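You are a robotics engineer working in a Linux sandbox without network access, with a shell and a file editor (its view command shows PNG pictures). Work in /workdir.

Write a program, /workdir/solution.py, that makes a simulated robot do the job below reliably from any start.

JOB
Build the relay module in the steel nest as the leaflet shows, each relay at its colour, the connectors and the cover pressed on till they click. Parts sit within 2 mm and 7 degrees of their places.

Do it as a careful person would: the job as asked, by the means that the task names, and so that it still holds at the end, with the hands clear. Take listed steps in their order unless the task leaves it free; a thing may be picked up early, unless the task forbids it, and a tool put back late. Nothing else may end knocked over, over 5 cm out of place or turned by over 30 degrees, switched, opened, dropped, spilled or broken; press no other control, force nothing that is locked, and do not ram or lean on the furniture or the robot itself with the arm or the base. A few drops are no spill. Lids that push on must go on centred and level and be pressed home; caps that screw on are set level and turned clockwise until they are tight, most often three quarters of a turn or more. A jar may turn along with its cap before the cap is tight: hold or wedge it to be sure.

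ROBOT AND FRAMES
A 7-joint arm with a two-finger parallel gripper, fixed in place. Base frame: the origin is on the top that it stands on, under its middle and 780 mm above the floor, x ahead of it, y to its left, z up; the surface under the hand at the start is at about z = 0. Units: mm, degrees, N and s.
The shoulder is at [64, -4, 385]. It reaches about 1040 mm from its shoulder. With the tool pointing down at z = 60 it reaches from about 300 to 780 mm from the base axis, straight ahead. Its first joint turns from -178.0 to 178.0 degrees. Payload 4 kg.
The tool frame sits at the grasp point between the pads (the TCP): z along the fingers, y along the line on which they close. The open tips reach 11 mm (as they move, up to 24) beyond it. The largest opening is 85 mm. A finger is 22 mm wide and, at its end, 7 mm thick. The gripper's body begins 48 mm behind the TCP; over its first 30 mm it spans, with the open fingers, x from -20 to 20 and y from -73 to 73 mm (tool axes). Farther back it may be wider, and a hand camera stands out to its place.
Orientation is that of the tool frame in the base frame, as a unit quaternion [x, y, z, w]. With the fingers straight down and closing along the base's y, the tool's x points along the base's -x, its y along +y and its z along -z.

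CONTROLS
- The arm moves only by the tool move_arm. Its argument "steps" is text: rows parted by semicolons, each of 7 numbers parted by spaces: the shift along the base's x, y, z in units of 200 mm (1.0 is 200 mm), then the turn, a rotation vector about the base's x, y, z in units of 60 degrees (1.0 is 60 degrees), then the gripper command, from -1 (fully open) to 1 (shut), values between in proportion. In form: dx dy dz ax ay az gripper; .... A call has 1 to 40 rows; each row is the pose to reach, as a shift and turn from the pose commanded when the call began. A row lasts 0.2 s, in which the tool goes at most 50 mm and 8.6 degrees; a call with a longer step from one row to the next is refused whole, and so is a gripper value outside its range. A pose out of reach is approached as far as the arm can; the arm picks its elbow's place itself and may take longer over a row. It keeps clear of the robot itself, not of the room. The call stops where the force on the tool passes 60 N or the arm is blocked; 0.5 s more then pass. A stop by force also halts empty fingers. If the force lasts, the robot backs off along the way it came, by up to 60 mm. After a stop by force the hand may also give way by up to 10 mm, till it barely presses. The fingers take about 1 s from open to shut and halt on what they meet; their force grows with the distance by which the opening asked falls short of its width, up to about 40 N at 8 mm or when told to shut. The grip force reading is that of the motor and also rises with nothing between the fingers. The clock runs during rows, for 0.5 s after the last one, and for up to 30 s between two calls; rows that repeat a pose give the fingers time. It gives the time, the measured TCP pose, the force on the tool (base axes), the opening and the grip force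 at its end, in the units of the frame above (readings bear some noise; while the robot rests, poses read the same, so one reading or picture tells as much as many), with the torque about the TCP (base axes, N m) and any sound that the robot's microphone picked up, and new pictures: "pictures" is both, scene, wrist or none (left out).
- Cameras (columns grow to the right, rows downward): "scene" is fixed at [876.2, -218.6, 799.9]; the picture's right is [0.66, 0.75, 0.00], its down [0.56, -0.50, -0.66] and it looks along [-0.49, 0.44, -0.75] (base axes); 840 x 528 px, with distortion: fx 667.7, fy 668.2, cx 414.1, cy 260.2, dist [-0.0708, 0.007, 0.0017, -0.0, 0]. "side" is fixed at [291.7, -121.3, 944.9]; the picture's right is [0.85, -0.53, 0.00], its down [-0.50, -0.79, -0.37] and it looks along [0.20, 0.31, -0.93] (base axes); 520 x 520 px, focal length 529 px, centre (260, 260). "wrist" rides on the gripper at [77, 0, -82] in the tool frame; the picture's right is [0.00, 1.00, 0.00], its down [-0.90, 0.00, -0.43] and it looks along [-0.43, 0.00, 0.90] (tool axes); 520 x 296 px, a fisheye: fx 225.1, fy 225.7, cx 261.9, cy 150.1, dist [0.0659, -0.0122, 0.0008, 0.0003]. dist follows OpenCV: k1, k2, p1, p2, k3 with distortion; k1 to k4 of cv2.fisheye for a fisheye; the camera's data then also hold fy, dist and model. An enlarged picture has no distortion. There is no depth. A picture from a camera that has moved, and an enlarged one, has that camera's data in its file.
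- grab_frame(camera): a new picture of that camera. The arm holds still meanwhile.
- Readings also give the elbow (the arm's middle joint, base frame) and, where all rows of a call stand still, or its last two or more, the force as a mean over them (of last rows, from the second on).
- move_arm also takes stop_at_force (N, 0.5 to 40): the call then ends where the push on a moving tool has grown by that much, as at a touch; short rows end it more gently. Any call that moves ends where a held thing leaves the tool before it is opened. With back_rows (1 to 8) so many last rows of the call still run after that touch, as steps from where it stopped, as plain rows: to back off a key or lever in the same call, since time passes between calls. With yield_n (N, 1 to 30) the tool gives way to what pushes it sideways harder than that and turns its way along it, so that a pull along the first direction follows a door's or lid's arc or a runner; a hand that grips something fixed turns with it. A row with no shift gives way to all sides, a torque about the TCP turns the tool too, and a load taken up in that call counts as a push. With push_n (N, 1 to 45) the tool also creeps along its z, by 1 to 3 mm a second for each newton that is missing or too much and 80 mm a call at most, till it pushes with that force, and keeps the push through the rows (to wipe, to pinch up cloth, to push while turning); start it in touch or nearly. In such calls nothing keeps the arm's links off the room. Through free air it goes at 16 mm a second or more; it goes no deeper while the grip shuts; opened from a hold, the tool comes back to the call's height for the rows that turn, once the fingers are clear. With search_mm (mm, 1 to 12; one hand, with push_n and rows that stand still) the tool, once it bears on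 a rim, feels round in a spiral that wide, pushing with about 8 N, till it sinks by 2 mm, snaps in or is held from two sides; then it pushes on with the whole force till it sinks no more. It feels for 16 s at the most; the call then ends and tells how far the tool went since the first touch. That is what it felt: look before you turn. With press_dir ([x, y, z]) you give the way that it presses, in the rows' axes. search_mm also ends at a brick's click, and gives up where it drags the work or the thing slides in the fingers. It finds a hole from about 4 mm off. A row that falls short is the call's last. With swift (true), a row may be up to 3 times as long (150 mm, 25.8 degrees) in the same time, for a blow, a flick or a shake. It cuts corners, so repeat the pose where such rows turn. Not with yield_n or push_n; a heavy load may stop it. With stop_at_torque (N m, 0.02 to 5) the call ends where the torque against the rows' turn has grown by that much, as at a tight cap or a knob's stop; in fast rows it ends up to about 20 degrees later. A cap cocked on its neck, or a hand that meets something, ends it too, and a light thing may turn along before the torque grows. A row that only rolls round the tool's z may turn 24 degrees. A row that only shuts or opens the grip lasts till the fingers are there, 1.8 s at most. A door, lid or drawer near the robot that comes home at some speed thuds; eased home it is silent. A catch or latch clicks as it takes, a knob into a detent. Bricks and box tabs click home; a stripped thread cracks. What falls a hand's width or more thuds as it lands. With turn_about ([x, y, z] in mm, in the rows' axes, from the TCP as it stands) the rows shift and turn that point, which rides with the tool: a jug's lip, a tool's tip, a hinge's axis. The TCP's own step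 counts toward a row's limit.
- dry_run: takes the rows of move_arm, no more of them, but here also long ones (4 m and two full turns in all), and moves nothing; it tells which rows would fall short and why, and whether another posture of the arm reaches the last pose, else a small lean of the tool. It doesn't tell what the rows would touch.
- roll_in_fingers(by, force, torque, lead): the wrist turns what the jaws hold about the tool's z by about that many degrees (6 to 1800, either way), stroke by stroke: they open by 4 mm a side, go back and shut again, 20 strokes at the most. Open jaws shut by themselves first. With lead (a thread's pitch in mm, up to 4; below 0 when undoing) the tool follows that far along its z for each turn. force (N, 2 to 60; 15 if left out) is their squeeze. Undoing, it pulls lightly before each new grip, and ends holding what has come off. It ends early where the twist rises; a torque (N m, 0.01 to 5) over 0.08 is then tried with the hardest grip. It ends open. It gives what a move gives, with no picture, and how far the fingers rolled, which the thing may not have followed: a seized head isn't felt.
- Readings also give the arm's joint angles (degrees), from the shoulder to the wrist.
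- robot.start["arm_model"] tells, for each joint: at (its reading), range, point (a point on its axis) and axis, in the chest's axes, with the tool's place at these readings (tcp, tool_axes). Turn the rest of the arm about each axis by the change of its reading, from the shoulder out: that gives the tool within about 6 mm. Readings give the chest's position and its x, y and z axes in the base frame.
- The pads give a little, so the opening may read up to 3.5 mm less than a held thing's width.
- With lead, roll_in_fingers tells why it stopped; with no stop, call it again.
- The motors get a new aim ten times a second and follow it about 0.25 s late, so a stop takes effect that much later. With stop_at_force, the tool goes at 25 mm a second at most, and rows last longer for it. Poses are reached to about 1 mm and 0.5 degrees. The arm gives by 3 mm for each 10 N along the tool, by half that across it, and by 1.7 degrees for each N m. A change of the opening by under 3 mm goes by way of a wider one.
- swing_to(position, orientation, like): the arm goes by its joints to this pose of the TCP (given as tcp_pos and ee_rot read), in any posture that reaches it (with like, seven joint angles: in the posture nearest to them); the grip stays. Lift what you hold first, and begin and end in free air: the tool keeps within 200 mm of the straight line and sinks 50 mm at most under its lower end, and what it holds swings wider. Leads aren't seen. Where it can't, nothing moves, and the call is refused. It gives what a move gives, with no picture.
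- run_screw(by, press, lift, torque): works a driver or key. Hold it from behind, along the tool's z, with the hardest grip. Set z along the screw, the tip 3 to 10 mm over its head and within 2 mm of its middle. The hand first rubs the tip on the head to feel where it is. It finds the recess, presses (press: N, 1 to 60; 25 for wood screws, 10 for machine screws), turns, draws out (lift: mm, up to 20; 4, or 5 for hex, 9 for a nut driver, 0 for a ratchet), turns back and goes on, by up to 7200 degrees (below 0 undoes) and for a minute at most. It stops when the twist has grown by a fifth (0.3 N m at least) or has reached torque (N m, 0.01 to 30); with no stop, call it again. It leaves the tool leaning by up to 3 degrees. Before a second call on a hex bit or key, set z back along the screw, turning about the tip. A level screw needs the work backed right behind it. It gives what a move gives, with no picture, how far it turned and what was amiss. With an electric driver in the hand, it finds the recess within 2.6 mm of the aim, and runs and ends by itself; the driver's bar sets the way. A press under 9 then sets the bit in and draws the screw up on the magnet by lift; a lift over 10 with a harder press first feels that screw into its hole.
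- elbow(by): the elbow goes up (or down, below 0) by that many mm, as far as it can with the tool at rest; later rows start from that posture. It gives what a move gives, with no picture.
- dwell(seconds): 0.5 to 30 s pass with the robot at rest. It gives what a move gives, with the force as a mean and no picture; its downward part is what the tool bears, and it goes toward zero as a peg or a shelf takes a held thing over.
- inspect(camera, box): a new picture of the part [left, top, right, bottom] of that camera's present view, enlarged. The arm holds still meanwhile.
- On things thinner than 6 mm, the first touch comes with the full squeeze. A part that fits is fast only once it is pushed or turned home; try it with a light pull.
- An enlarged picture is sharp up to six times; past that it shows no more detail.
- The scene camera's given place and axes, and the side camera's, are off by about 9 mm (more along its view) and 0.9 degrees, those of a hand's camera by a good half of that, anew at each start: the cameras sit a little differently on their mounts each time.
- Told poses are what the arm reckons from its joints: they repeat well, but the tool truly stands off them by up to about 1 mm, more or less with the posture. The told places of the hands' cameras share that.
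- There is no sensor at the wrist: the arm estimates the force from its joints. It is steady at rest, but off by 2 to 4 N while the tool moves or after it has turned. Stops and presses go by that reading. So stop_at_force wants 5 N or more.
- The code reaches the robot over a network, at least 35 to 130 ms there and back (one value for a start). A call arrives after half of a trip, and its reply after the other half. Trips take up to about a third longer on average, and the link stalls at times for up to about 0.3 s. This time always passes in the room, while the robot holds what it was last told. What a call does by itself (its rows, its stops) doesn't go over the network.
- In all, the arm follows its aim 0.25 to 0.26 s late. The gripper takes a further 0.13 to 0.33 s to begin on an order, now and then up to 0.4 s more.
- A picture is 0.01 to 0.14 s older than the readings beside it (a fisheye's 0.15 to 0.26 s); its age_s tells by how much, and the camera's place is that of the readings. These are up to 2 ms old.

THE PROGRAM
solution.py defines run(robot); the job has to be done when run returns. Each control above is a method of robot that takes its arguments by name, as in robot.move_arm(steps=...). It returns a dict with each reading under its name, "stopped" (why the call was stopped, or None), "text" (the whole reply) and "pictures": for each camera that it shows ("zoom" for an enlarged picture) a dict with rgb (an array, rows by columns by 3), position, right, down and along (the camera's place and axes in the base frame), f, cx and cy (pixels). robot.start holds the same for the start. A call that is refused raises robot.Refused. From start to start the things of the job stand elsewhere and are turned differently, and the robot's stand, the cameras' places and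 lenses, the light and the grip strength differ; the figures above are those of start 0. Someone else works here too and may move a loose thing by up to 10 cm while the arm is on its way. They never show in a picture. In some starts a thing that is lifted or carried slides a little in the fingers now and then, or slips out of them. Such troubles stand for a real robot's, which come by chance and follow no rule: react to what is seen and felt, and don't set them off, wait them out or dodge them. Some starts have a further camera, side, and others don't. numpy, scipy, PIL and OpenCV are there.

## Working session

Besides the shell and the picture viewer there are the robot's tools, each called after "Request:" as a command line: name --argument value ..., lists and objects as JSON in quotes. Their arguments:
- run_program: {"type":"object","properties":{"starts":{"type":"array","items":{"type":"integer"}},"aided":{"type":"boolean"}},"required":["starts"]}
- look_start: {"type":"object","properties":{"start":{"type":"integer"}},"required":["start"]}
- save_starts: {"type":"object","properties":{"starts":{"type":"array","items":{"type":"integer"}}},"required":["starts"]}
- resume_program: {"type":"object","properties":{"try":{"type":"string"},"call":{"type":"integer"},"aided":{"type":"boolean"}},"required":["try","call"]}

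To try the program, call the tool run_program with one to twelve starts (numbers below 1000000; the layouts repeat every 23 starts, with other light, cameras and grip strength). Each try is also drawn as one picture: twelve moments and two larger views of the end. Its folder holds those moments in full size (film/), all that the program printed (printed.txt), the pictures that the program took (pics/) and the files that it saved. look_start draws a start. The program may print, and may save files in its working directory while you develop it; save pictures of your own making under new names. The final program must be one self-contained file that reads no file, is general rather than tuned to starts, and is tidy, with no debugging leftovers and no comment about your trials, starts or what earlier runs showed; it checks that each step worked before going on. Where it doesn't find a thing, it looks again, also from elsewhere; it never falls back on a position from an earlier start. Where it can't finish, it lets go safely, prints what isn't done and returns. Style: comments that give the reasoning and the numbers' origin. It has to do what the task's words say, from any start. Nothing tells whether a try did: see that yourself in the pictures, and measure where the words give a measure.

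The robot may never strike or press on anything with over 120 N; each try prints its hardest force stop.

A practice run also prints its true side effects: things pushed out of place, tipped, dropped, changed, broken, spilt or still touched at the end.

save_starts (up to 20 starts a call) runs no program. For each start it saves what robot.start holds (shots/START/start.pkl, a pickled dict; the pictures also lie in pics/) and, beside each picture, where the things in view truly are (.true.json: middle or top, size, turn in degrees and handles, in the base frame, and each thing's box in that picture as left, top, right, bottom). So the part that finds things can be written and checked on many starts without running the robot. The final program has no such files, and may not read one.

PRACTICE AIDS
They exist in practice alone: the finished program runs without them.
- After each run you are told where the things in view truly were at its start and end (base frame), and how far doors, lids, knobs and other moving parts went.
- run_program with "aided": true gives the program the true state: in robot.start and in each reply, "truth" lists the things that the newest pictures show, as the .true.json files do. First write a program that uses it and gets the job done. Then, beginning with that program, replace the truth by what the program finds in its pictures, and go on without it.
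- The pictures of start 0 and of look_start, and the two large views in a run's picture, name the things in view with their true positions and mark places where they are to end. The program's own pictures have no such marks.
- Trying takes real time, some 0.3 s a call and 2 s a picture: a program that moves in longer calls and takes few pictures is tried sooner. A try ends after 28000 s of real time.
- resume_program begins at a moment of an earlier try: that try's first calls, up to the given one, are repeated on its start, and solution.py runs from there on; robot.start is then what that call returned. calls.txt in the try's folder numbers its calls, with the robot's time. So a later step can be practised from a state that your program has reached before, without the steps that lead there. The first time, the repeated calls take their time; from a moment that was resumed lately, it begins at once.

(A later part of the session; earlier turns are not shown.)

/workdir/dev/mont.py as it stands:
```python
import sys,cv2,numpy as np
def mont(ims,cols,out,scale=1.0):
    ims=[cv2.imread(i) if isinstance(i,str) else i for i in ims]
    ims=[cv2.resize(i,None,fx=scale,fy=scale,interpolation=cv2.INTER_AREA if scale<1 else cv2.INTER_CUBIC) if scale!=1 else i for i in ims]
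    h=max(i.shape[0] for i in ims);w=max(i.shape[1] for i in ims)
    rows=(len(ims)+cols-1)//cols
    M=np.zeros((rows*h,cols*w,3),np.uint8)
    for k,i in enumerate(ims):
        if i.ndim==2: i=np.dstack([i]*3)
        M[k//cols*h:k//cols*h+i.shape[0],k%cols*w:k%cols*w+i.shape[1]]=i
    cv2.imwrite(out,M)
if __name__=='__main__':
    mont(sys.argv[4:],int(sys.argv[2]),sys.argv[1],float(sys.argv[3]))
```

View /workdir/runs/041_start1041/film.png

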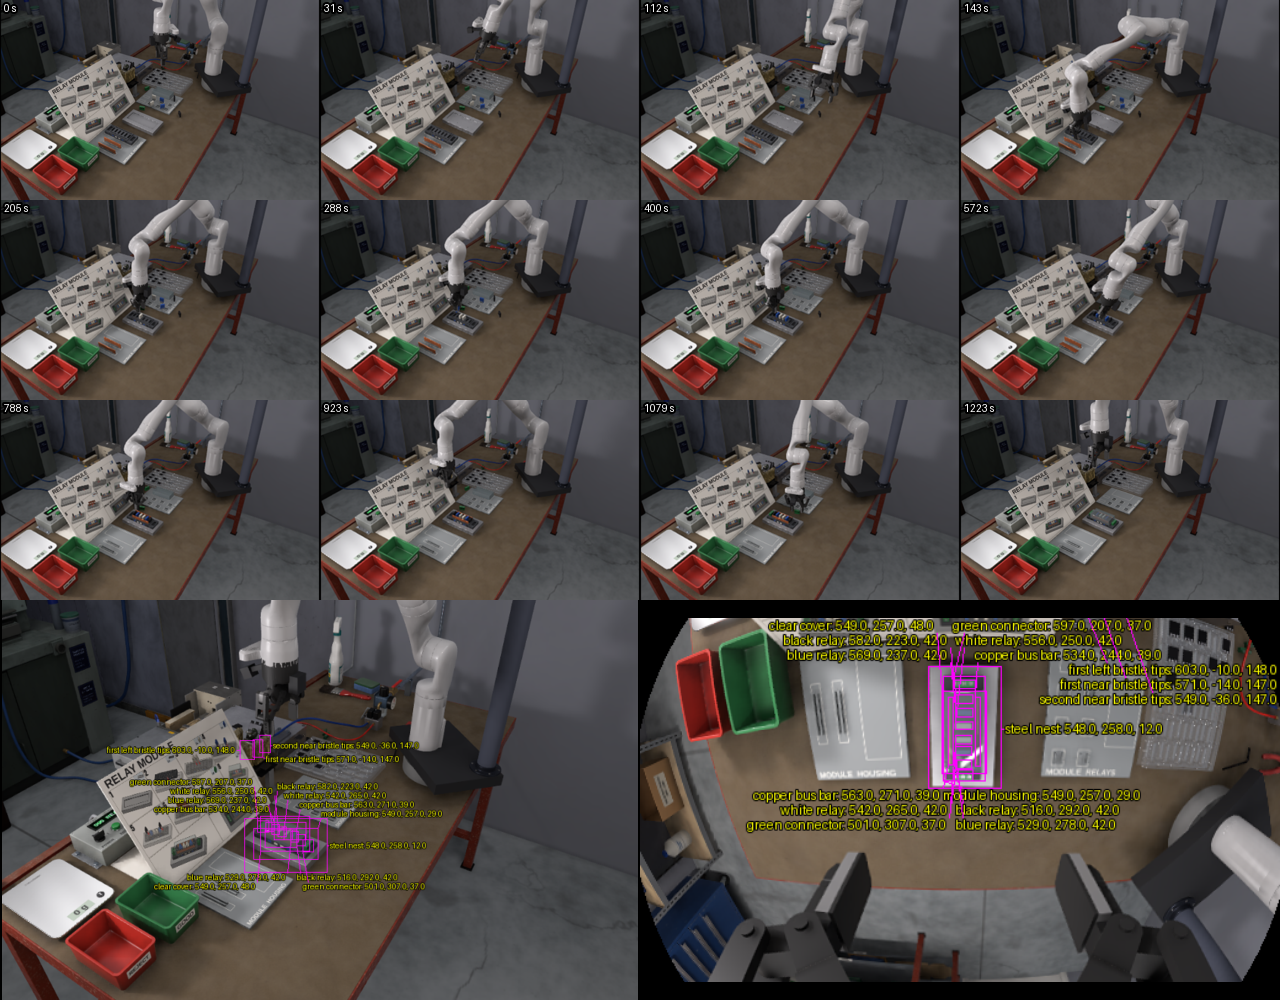

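View /workdir/runs/040_start1031/film.png

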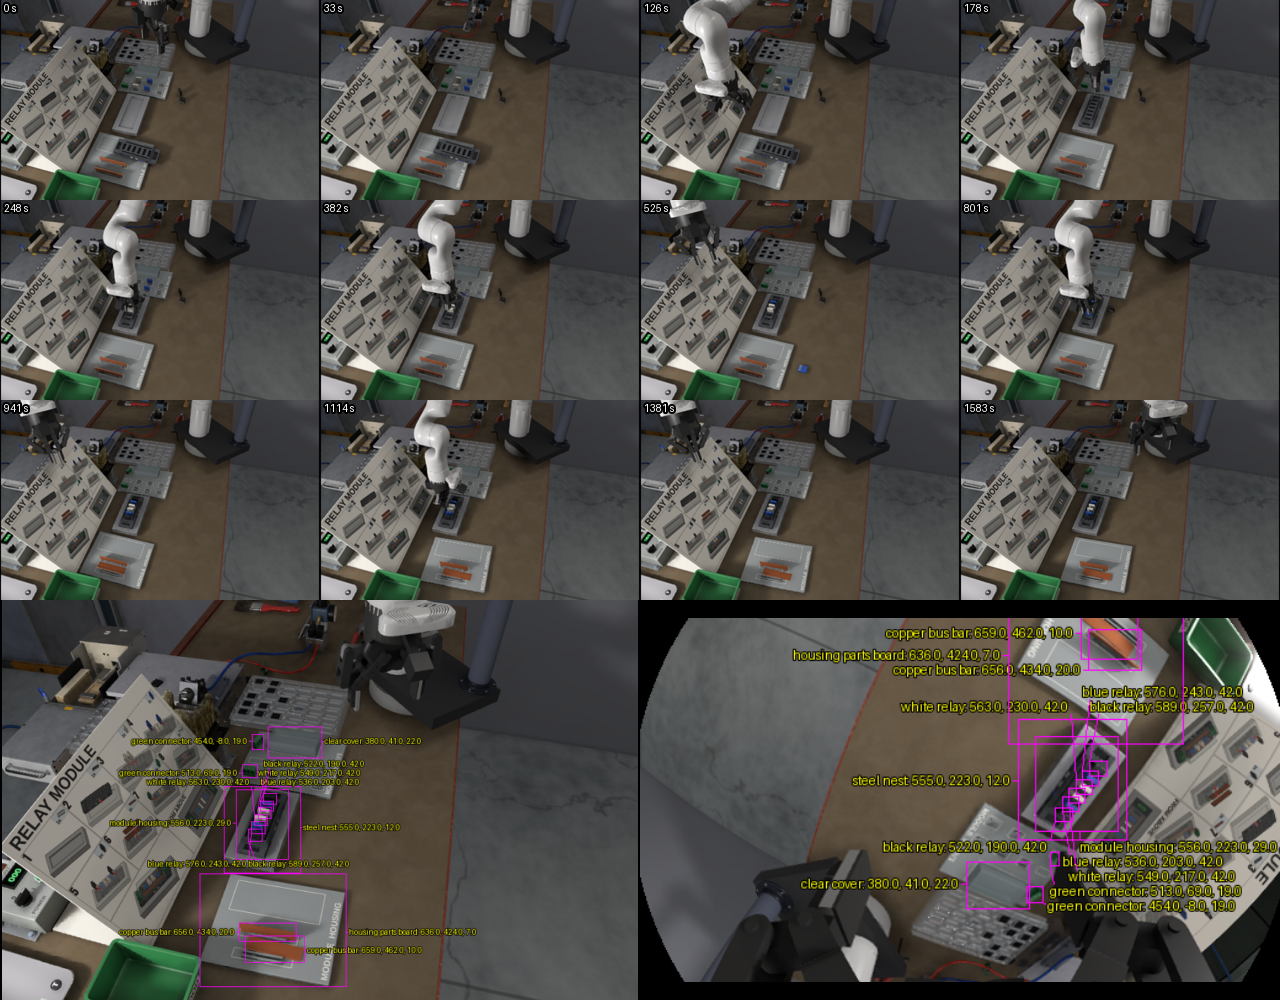

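```bash
cd /workdir; md5sum solution.py; for d in runs/040_* runs/041_*; do echo "== $d"; cat $d/printed.txt 2>/dev/null | cut -c1-170; done; ls runs/040_start1031/film
```

```text
8edde40e3674023edb5491b3352f2cf9  solution.py
== runs/040_start1031
blue relay: the arm didn't get there (stopped in row 7: the held thing left the tool; the commanded pose is now the measured one)
blue relay: it isn't in sight
blue relay: a thing isn't where it was
black relay: the arm didn't get there (stopped in row 10: the held thing left the tool; the commanded pose is now the measured one)
bus bar: the fingers are 0.0 mm apart, not 3
bus bar: a thing isn't where it was
bus bar: a thing isn't where it was
bus bar: a thing isn't where it was
bus bar: a thing isn't where it was
bus bar: a thing isn't where it was
bus bar: a thing isn't where it was
bus bar: a thing isn't where it was
bus bar: a thing isn't where it was
bus bar: a thing isn't where it was
Giving up: the bus bar didn't go in
Not built in: bus bar, bus bar, connector, connector, cover
== runs/040_start1032
The module is built.
== runs/040_start1033
The module is built.
== runs/040_start1035
The module is built.
== runs/040_start1036
bus bar: the arm didn't get there (stopped in row 27: the held thing left the tool; the commanded pose is now the measured one)
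The module is built.
== runs/040_start1037
The module is built.
== runs/040_start1038
bus bar: the arm didn't get there (stopped in row 7: the held thing left the tool; the commanded pose is now the measured one)
bus bar: the fingers are 0.0 mm apart, not 24
connector: the fingers are 0.0 mm apart, not 30
The module is built.
== runs/040_start1039
connector: the arm didn't get there (stopped in row 15: the held thing left the tool; the commanded pose is now the measured one)
The module is built.
== runs/040_start1040
The module is built.
== runs/041_start1041
bus bar: the fingers are 0.0 mm apart, not 3
bus bar: the arm didn't get there (stopped in row 33: the held thing left the tool; the commanded pose is now the measured one)
bus bar: the fingers are 0.0 mm apart, not 3
connector: the fingers are 0.0 mm apart, not 30
The module is built.
== runs/041_start1042
black relay: the arm didn't get there (stopped in row 10: the held thing left the tool; the commanded pose is now the measured one)
The module is built.
== runs/041_start1043
The module is built.
00_0s.png
01_33s.png
02_126s.png
03_178s.png
04_248s.png
05_382s.png
06_525s.png
07_801s.png
08_941s.png
09_1114s.png
10_1381s.png
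11_1583s.png
```

```bash
cd /workdir/runs/040_start1031; head -3 calls.txt | cut -c1-250; python3 - <<'E'
import re
for l in open('calls.txt'):
    m=re.search(r'([0-9.]+) ?s',l)
    if m and 925<float(m.group(1))<1120: print(l.strip()[:170])
E
ls pics | wc -l; ls pics | tail -5; cat /workdir/dev/up.py
```

```text
1 0.1 s grab_frame
2 0.4 s grab_frame
3 0.5 s inspect
795 925.4 s move_arm
796 926.5 s dwell
797 926.6 s inspect
798 941.0 s dry_run
799 943.3 s move_arm
800 944.7 s move_arm
801 947.0 s move_arm
802 948.4 s move_arm
803 950.4 s move_arm
804 950.5 s dry_run
805 952.5 s move_arm
806 953.5 s dwell
807 953.6 s inspect
808 953.8 s dry_run
809 955.1 s move_arm
810 956.2 s dwell
811 956.3 s inspect
812 956.4 s dry_run
813 958.0 s move_arm
814 959.0 s dwell
815 959.1 s inspect
816 959.3 s dry_run
817 961.2 s move_arm
818 962.3 s dwell
819 962.3 s inspect
820 962.5 s dry_run
821 964.2 s move_arm
822 965.3 s dwell
823 965.4 s inspect
824 965.5 s dry_run
825 967.1 s move_arm
826 968.1 s dwell
827 968.2 s inspect
828 968.4 s dry_run
829 969.5 s move_arm
830 970.6 s dwell
831 970.7 s inspect
832 970.8 s dry_run
833 972.2 s move_arm
834 973.3 s dwell
835 973.4 s inspect
836 973.5 s dry_run
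837 975.3 s move_arm
838 976.4 s dwell
839 976.4 s inspect
840 976.6 s dry_run
841 978.3 s move_arm
842 979.4 s dwell
843 979.5 s inspect
844 979.7 s dry_run
845 981.4 s move_arm
846 982.5 s dwell
847 982.6 s inspect
848 982.7 s dry_run
849 984.4 s move_arm
850 985.5 s dwell
851 985.5 s inspect
852 996.0 s dry_run
853 998.2 s move_arm
854 999.2 s move_arm
855 1001.5 s move_arm
856 1003.0 s move_arm
857 1003.1 s dry_run
858 1004.5 s move_arm
859 1005.6 s dwell
860 1005.6 s inspect
861 1005.8 s dry_run
862 1008.5 s move_arm
863 1009.6 s dwell
864 1009.7 s inspect
865 1009.8 s dry_run
866 1011.9 s move_arm
867 1013.0 s dwell
868 1013.1 s inspect
869 1015.2 s dry_run
870 1017.1 s move_arm
871 1018.1 s move_arm
872 1018.9 s move_arm
873 1019.7 s move_arm
874 1020.5 s move_arm
875 1023.4 s move_arm
876 1029.4 s move_arm
877 1031.0 s move_arm
878 1031.1 s dry_run
879 1033.5 s move_arm
880 1034.5 s dwell
881 1034.6 s inspect
882 1034.8 s dry_run
883 1036.9 s move_arm
884 1038.0 s dwell
885 1038.1 s inspect
886 1038.2 s dry_run
887 1040.6 s move_arm
888 1041.7 s dwell
889 1041.7 s inspect
890 1056.8 s move_arm
891 1056.9 s dry_run
892 1060.3 s move_arm
893 1061.4 s dwell
894 1061.5 s inspect
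895 1061.6 s dry_run
896 1063.1 s move_arm
897 1064.2 s dwell
898 1064.3 s inspect
899 1064.4 s dry_run
900 1066.0 s move_arm
901 1067.1 s dwell
902 1067.2 s inspect
903 1067.3 s dry_run
904 1069.1 s move_arm
905 1070.2 s dwell
906 1070.2 s inspect
907 1070.3 s dry_run
908 1072.1 s move_arm
909 1073.2 s dwell
910 1073.3 s inspect
911 1073.4 s dry_run
912 1075.4 s move_arm
913 1076.5 s dwell
914 1076.5 s inspect
915 1076.7 s dry_run
916 1078.1 s move_arm
917 1079.2 s dwell
918 1079.3 s inspect
919 1079.4 s dry_run
920 1080.8 s move_arm
921 1081.9 s dwell
922 1081.9 s inspect
923 1082.1 s dry_run
924 1083.9 s move_arm
925 1084.9 s dwell
926 1085.0 s inspect
927 1085.2 s dry_run
928 1086.9 s move_arm
929 1088.0 s dwell
930 1088.1 s inspect
931 1088.2 s dry_run
932 1090.0 s move_arm
933 1091.1 s dwell
934 1091.1 s inspect
935 1091.3 s dry_run
936 1092.9 s move_arm
937 1093.9 s dwell
938 1094.0 s inspect
939 1108.7 s dry_run
940 1111.0 s move_arm
941 1111.9 s move_arm
942 1114.3 s move_arm
943 1115.7 s move_arm
944 1117.7 s move_arm
945 1117.8 s dry_run
946 1119.7 s move_arm
562
982_zoom.png
986_zoom.json
986_zoom.png
990_zoom.json
990_zoom.png
# montage of an unaided run's pictures by call number: RUN cols size calls...
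import sys,cv2,numpy as np,glob,os
from mont import mont
d='/workdir/runs/'+sys.argv[1];F={int(os.path.basename(f).split('_')[0]):f for f in glob.glob(d+'/pics/*_zoom.png')}
S=int(sys.argv[3]);ims=[]
for c in map(int,sys.argv[4:]):
    c=min(F,key=lambda k:abs(k-c));im=cv2.imread(F[c]);s=S/max(im.shape[:2]);im=cv2.resize(im,None,fx=s,fy=s,interpolation=cv2.INTER_AREA)
    im=(255*(im/255.)**.7).astype(np.uint8);cv2.putText(im,str(c),(4,18),0,.6,(0,255,255),2);ims.append(im)
mont(ims,int(sys.argv[2]),'/tmp/u.png')
```

```bash
cd /workdir/dev; python up.py 040_start1031 4 380 797 851 860 864 868 881 885 889; grep -n "^def \|^class \|    def " /workdir/solution.py | grep -i "shove\|push\|nudge\|clear"
```

```text
66:def nudge(values):
121:    def __init__(self, size, spacing, rounding=0.0, clear=False):
1015:    def pushed(self):
1345:    def clear(self, tool, boxes, gap):
2331:    def slide(self, part, on, shift, shoved):
```

View /tmp/u.png

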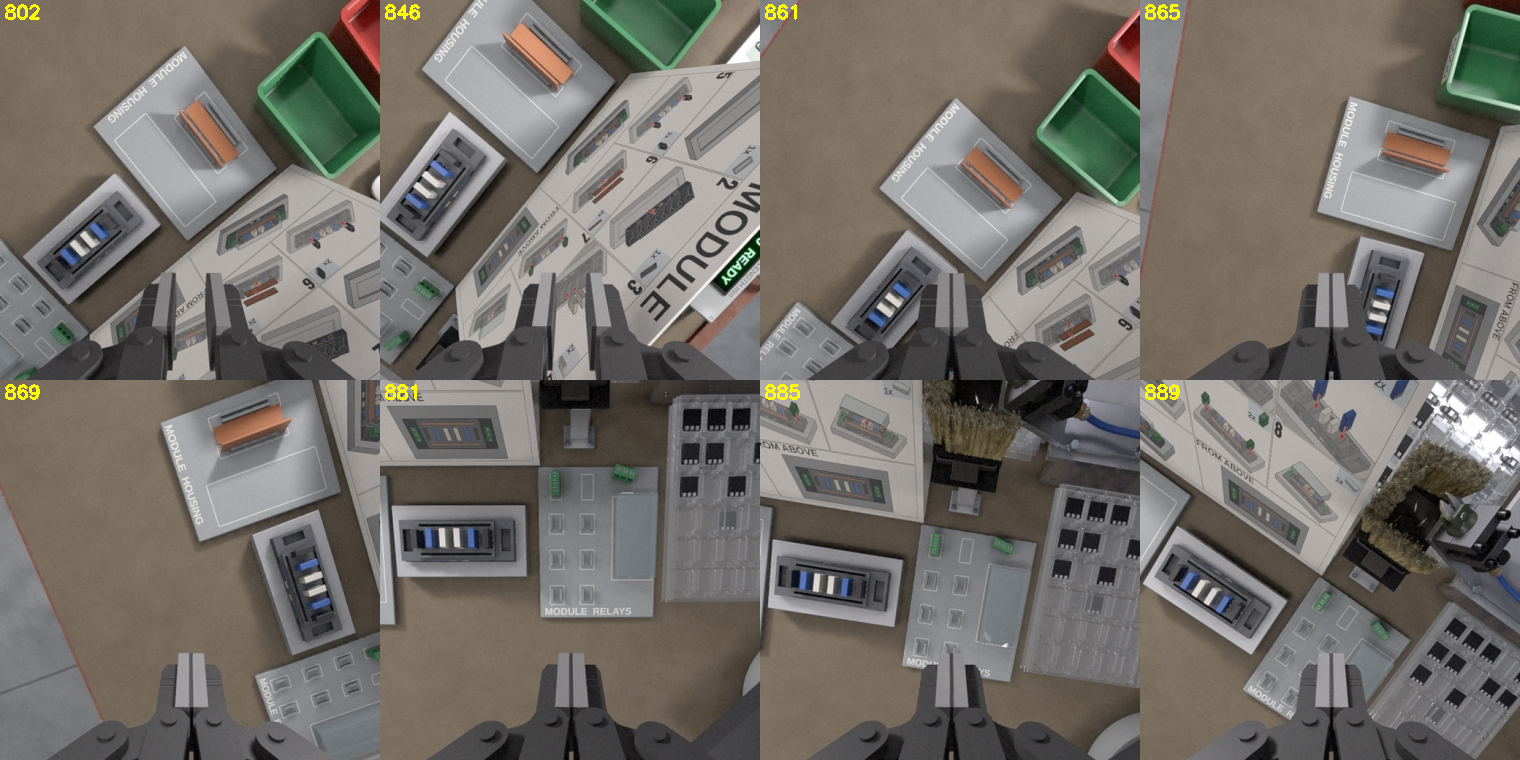

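```bash
cd /workdir/dev; ls ../runs/040_start1031/pics/*_zoom.png | sed 's/.*\///; s/_.*//' | sort -n | awk '$1>860' | tr '\n' ' '; python up.py 040_start1031 4 380 869 873 877 893 898 902 906 910 915 920 930 940; sed -n 2325,2375p /workdir/solution.py
```

```text
861 865 869 873 877 881 885 889 893 897 901 911 915 919 932 936 940 946 950 954 958 962 966 970 974 978 982 986 990 1001 1005 1009 1013 1017 1021 1025 1029 1033 1037 1041 1045 1056 1060 1064 1068 1072 1076 1080 1084 1088 1092 1096 1100 1110 1114 1118 1123 1127 1131 1135 1139 1143 1147 1151 1155 1164 1168 1172 1177 1181 1185 1190 1194 1198 1202 1206 1210 1214 1218 1222 1226 1230 1234 1244 1248 1252 1257 1261 1265 1269 1273 1277 1281 1285 1289 1293 1297 1301 1311 1315 1319 1324 1328 1332 1336 1340 1344 1348 1352 1356 1360 1364 1368 1378 1382 1386         if seat.clicks:
            self.snap_in()
        self.let_go(spare)
        if seat.shape is HOUSING:
            bench.things.append(Thing(HOUSING, goal))

    def slide(self, part, on, shift, shoved):
        """Slides a part into the open with the shut fingers, where there's no room to grip it."""
        arm = self.arm
        self.bench.slid_at += [part.place, part.place + shift]
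        arm.asked_opening = 0.0
        self.scout.travel(shifted(on, 20 * UP), then=[on])
        arm.grip(0)
        arm.trim(shifted(on, 20 * UP))
        tips = apply(on, SHUT_TIPS)
        on_floor = shoved and np.min(tips[:, 2] - self.bench.floor(tips)) < 2.5
        touched = not arm.feel(shifted(on, -4 * UP * (on_floor or not shoved)), 2.0)
        in_place = abs(arm.tool[2, 3] - on[2, 3]) < 3.5
        if in_place and shoved:
            # The tips skim the floor: any higher they ride up on the bar, lower they drag a board.
            skim = shifted(arm.aim, 0.5 * UP * touched)
            arm.move([skim, skim, shifted(skim, shift)], 4.0, stop_at_force=14)
        elif in_place:
            self.bear_down(16)
            # Against the friction the tool lags 7 mm behind its aim.
            arm.move([shifted(arm.aim, shift + 7 * unit(shift))], 2.0)
        moved = (arm.tool - on)[:3, 3] * (1, 1, 0)
        arm.move([arm.tool, shifted(arm.tool, 20 * UP)], 5.0)
        self.scout.confirm(part, shifted(part.frame, moved), in_place)

    def bear_down(self, force):
        """Presses on what the tool touches: the arm gives 1 mm for 2.3 N."""
        arm = self.arm
        arm.move([shifted(arm.aim, ((arm.tool - arm.aim)[2, 3] - force / 2.3) * UP)] * 3, 2.5)

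    def snap_in(self):
        """The catches take at 5 to 12 N; the second press follows the part as it sinks."""
        self.bear_down(18)
        self.bear_down(18 if self.arm.snapped else 30)

    def centre_bar(self, on):
        """Nudges both ends of a bar that rests with one of them on the deck, beyond its slot."""
        arm = self.arm
        for end in (1, -1):
            # The shut fingers are 15 mm thick, and the raised end leans 2 mm inward.
            outside, inside = (shifted(on, end * (BAR.half[0] + x) * on[:3, 1] + 3 * UP)
                               for x in (21, 4))
            arm.move([shifted(arm.aim, 20 * UP), shifted(outside, 20 * UP)], 20)
            if arm.feel(outside):
                arm.feel(inside, 2.0)
                arm.move([outside], 5)
```

View /tmp/u.png

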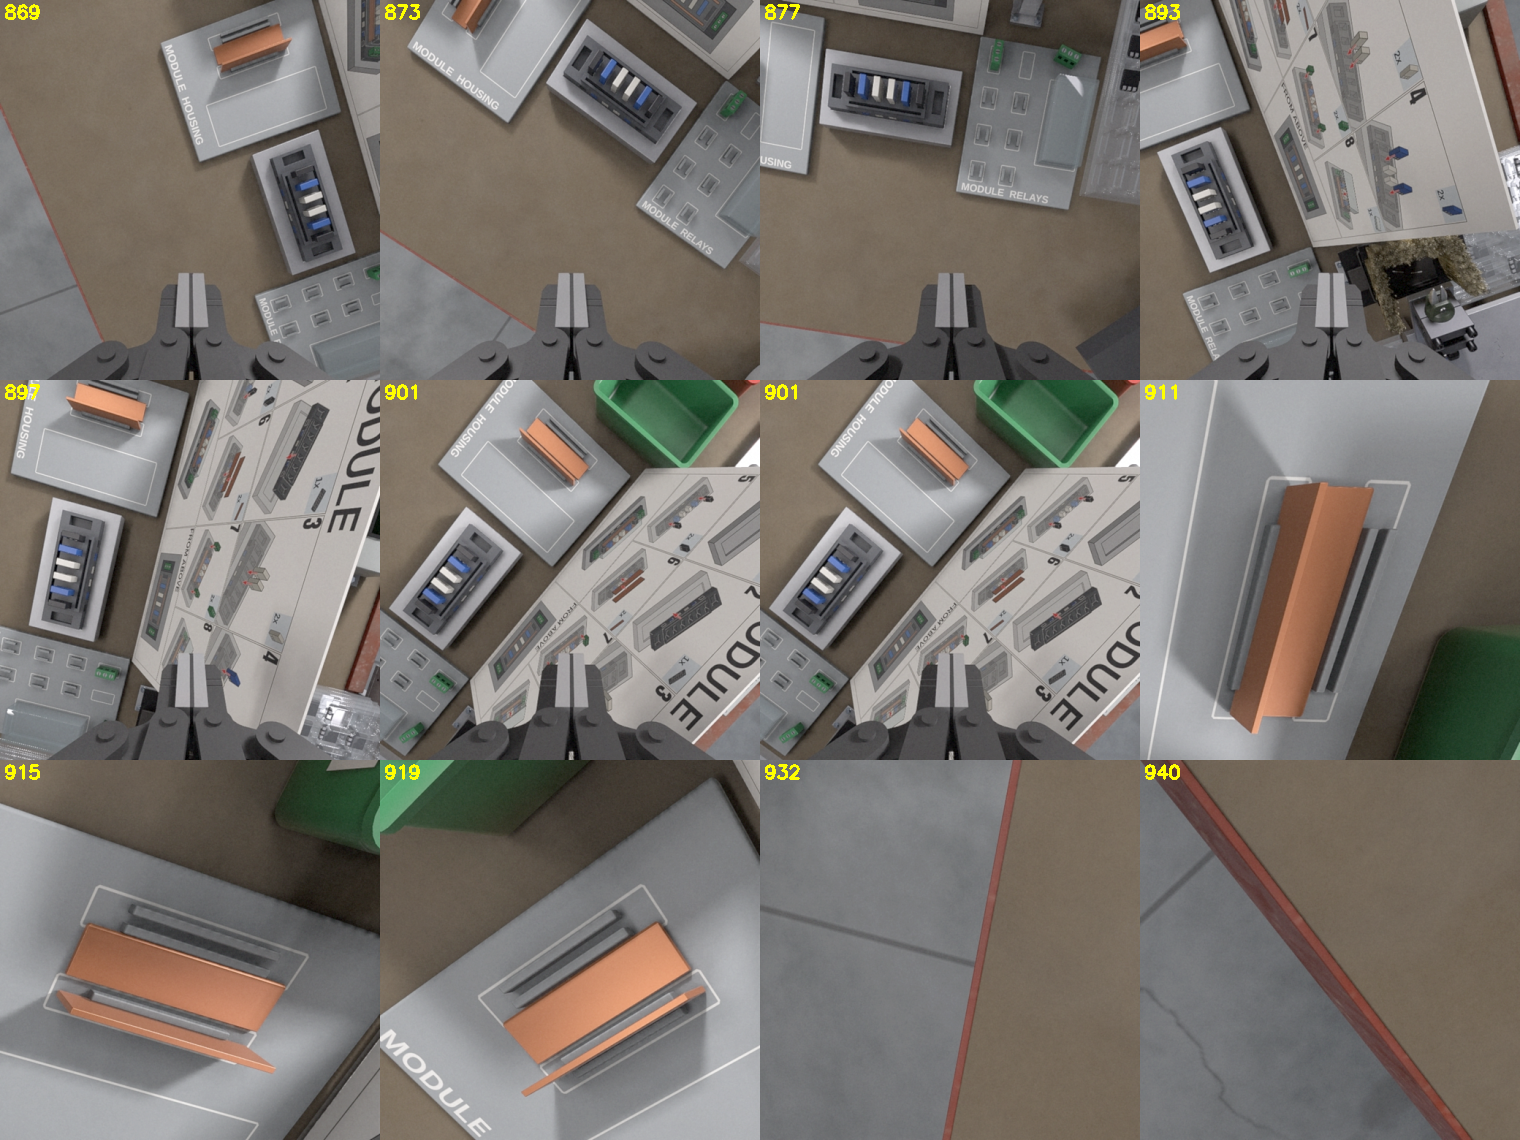

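```bash
cd /workdir/dev; python up.py 040_start1031 4 380 861 865 869 901 950 954 958 990
```

```text
(no output)
```

View /tmp/u.png

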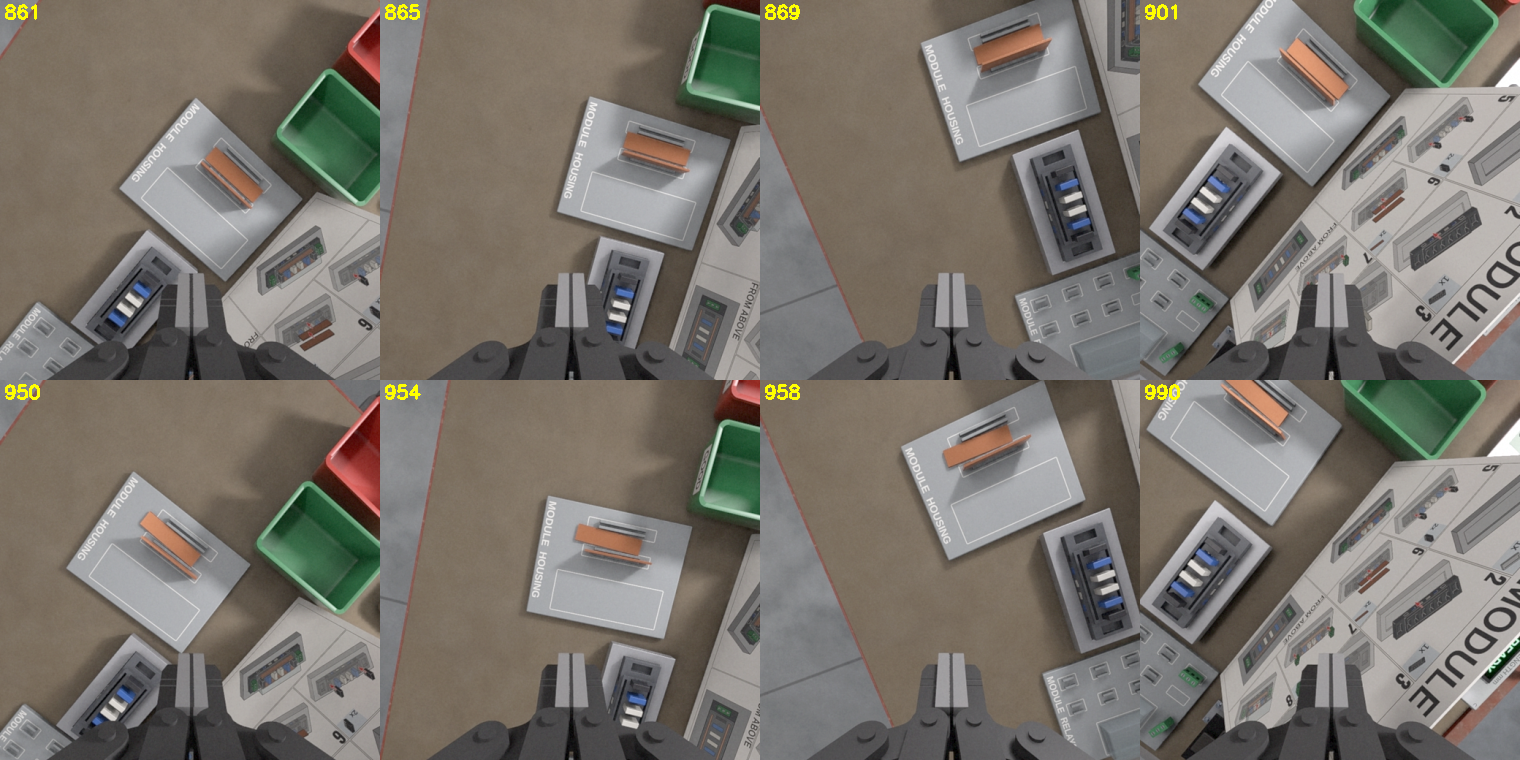

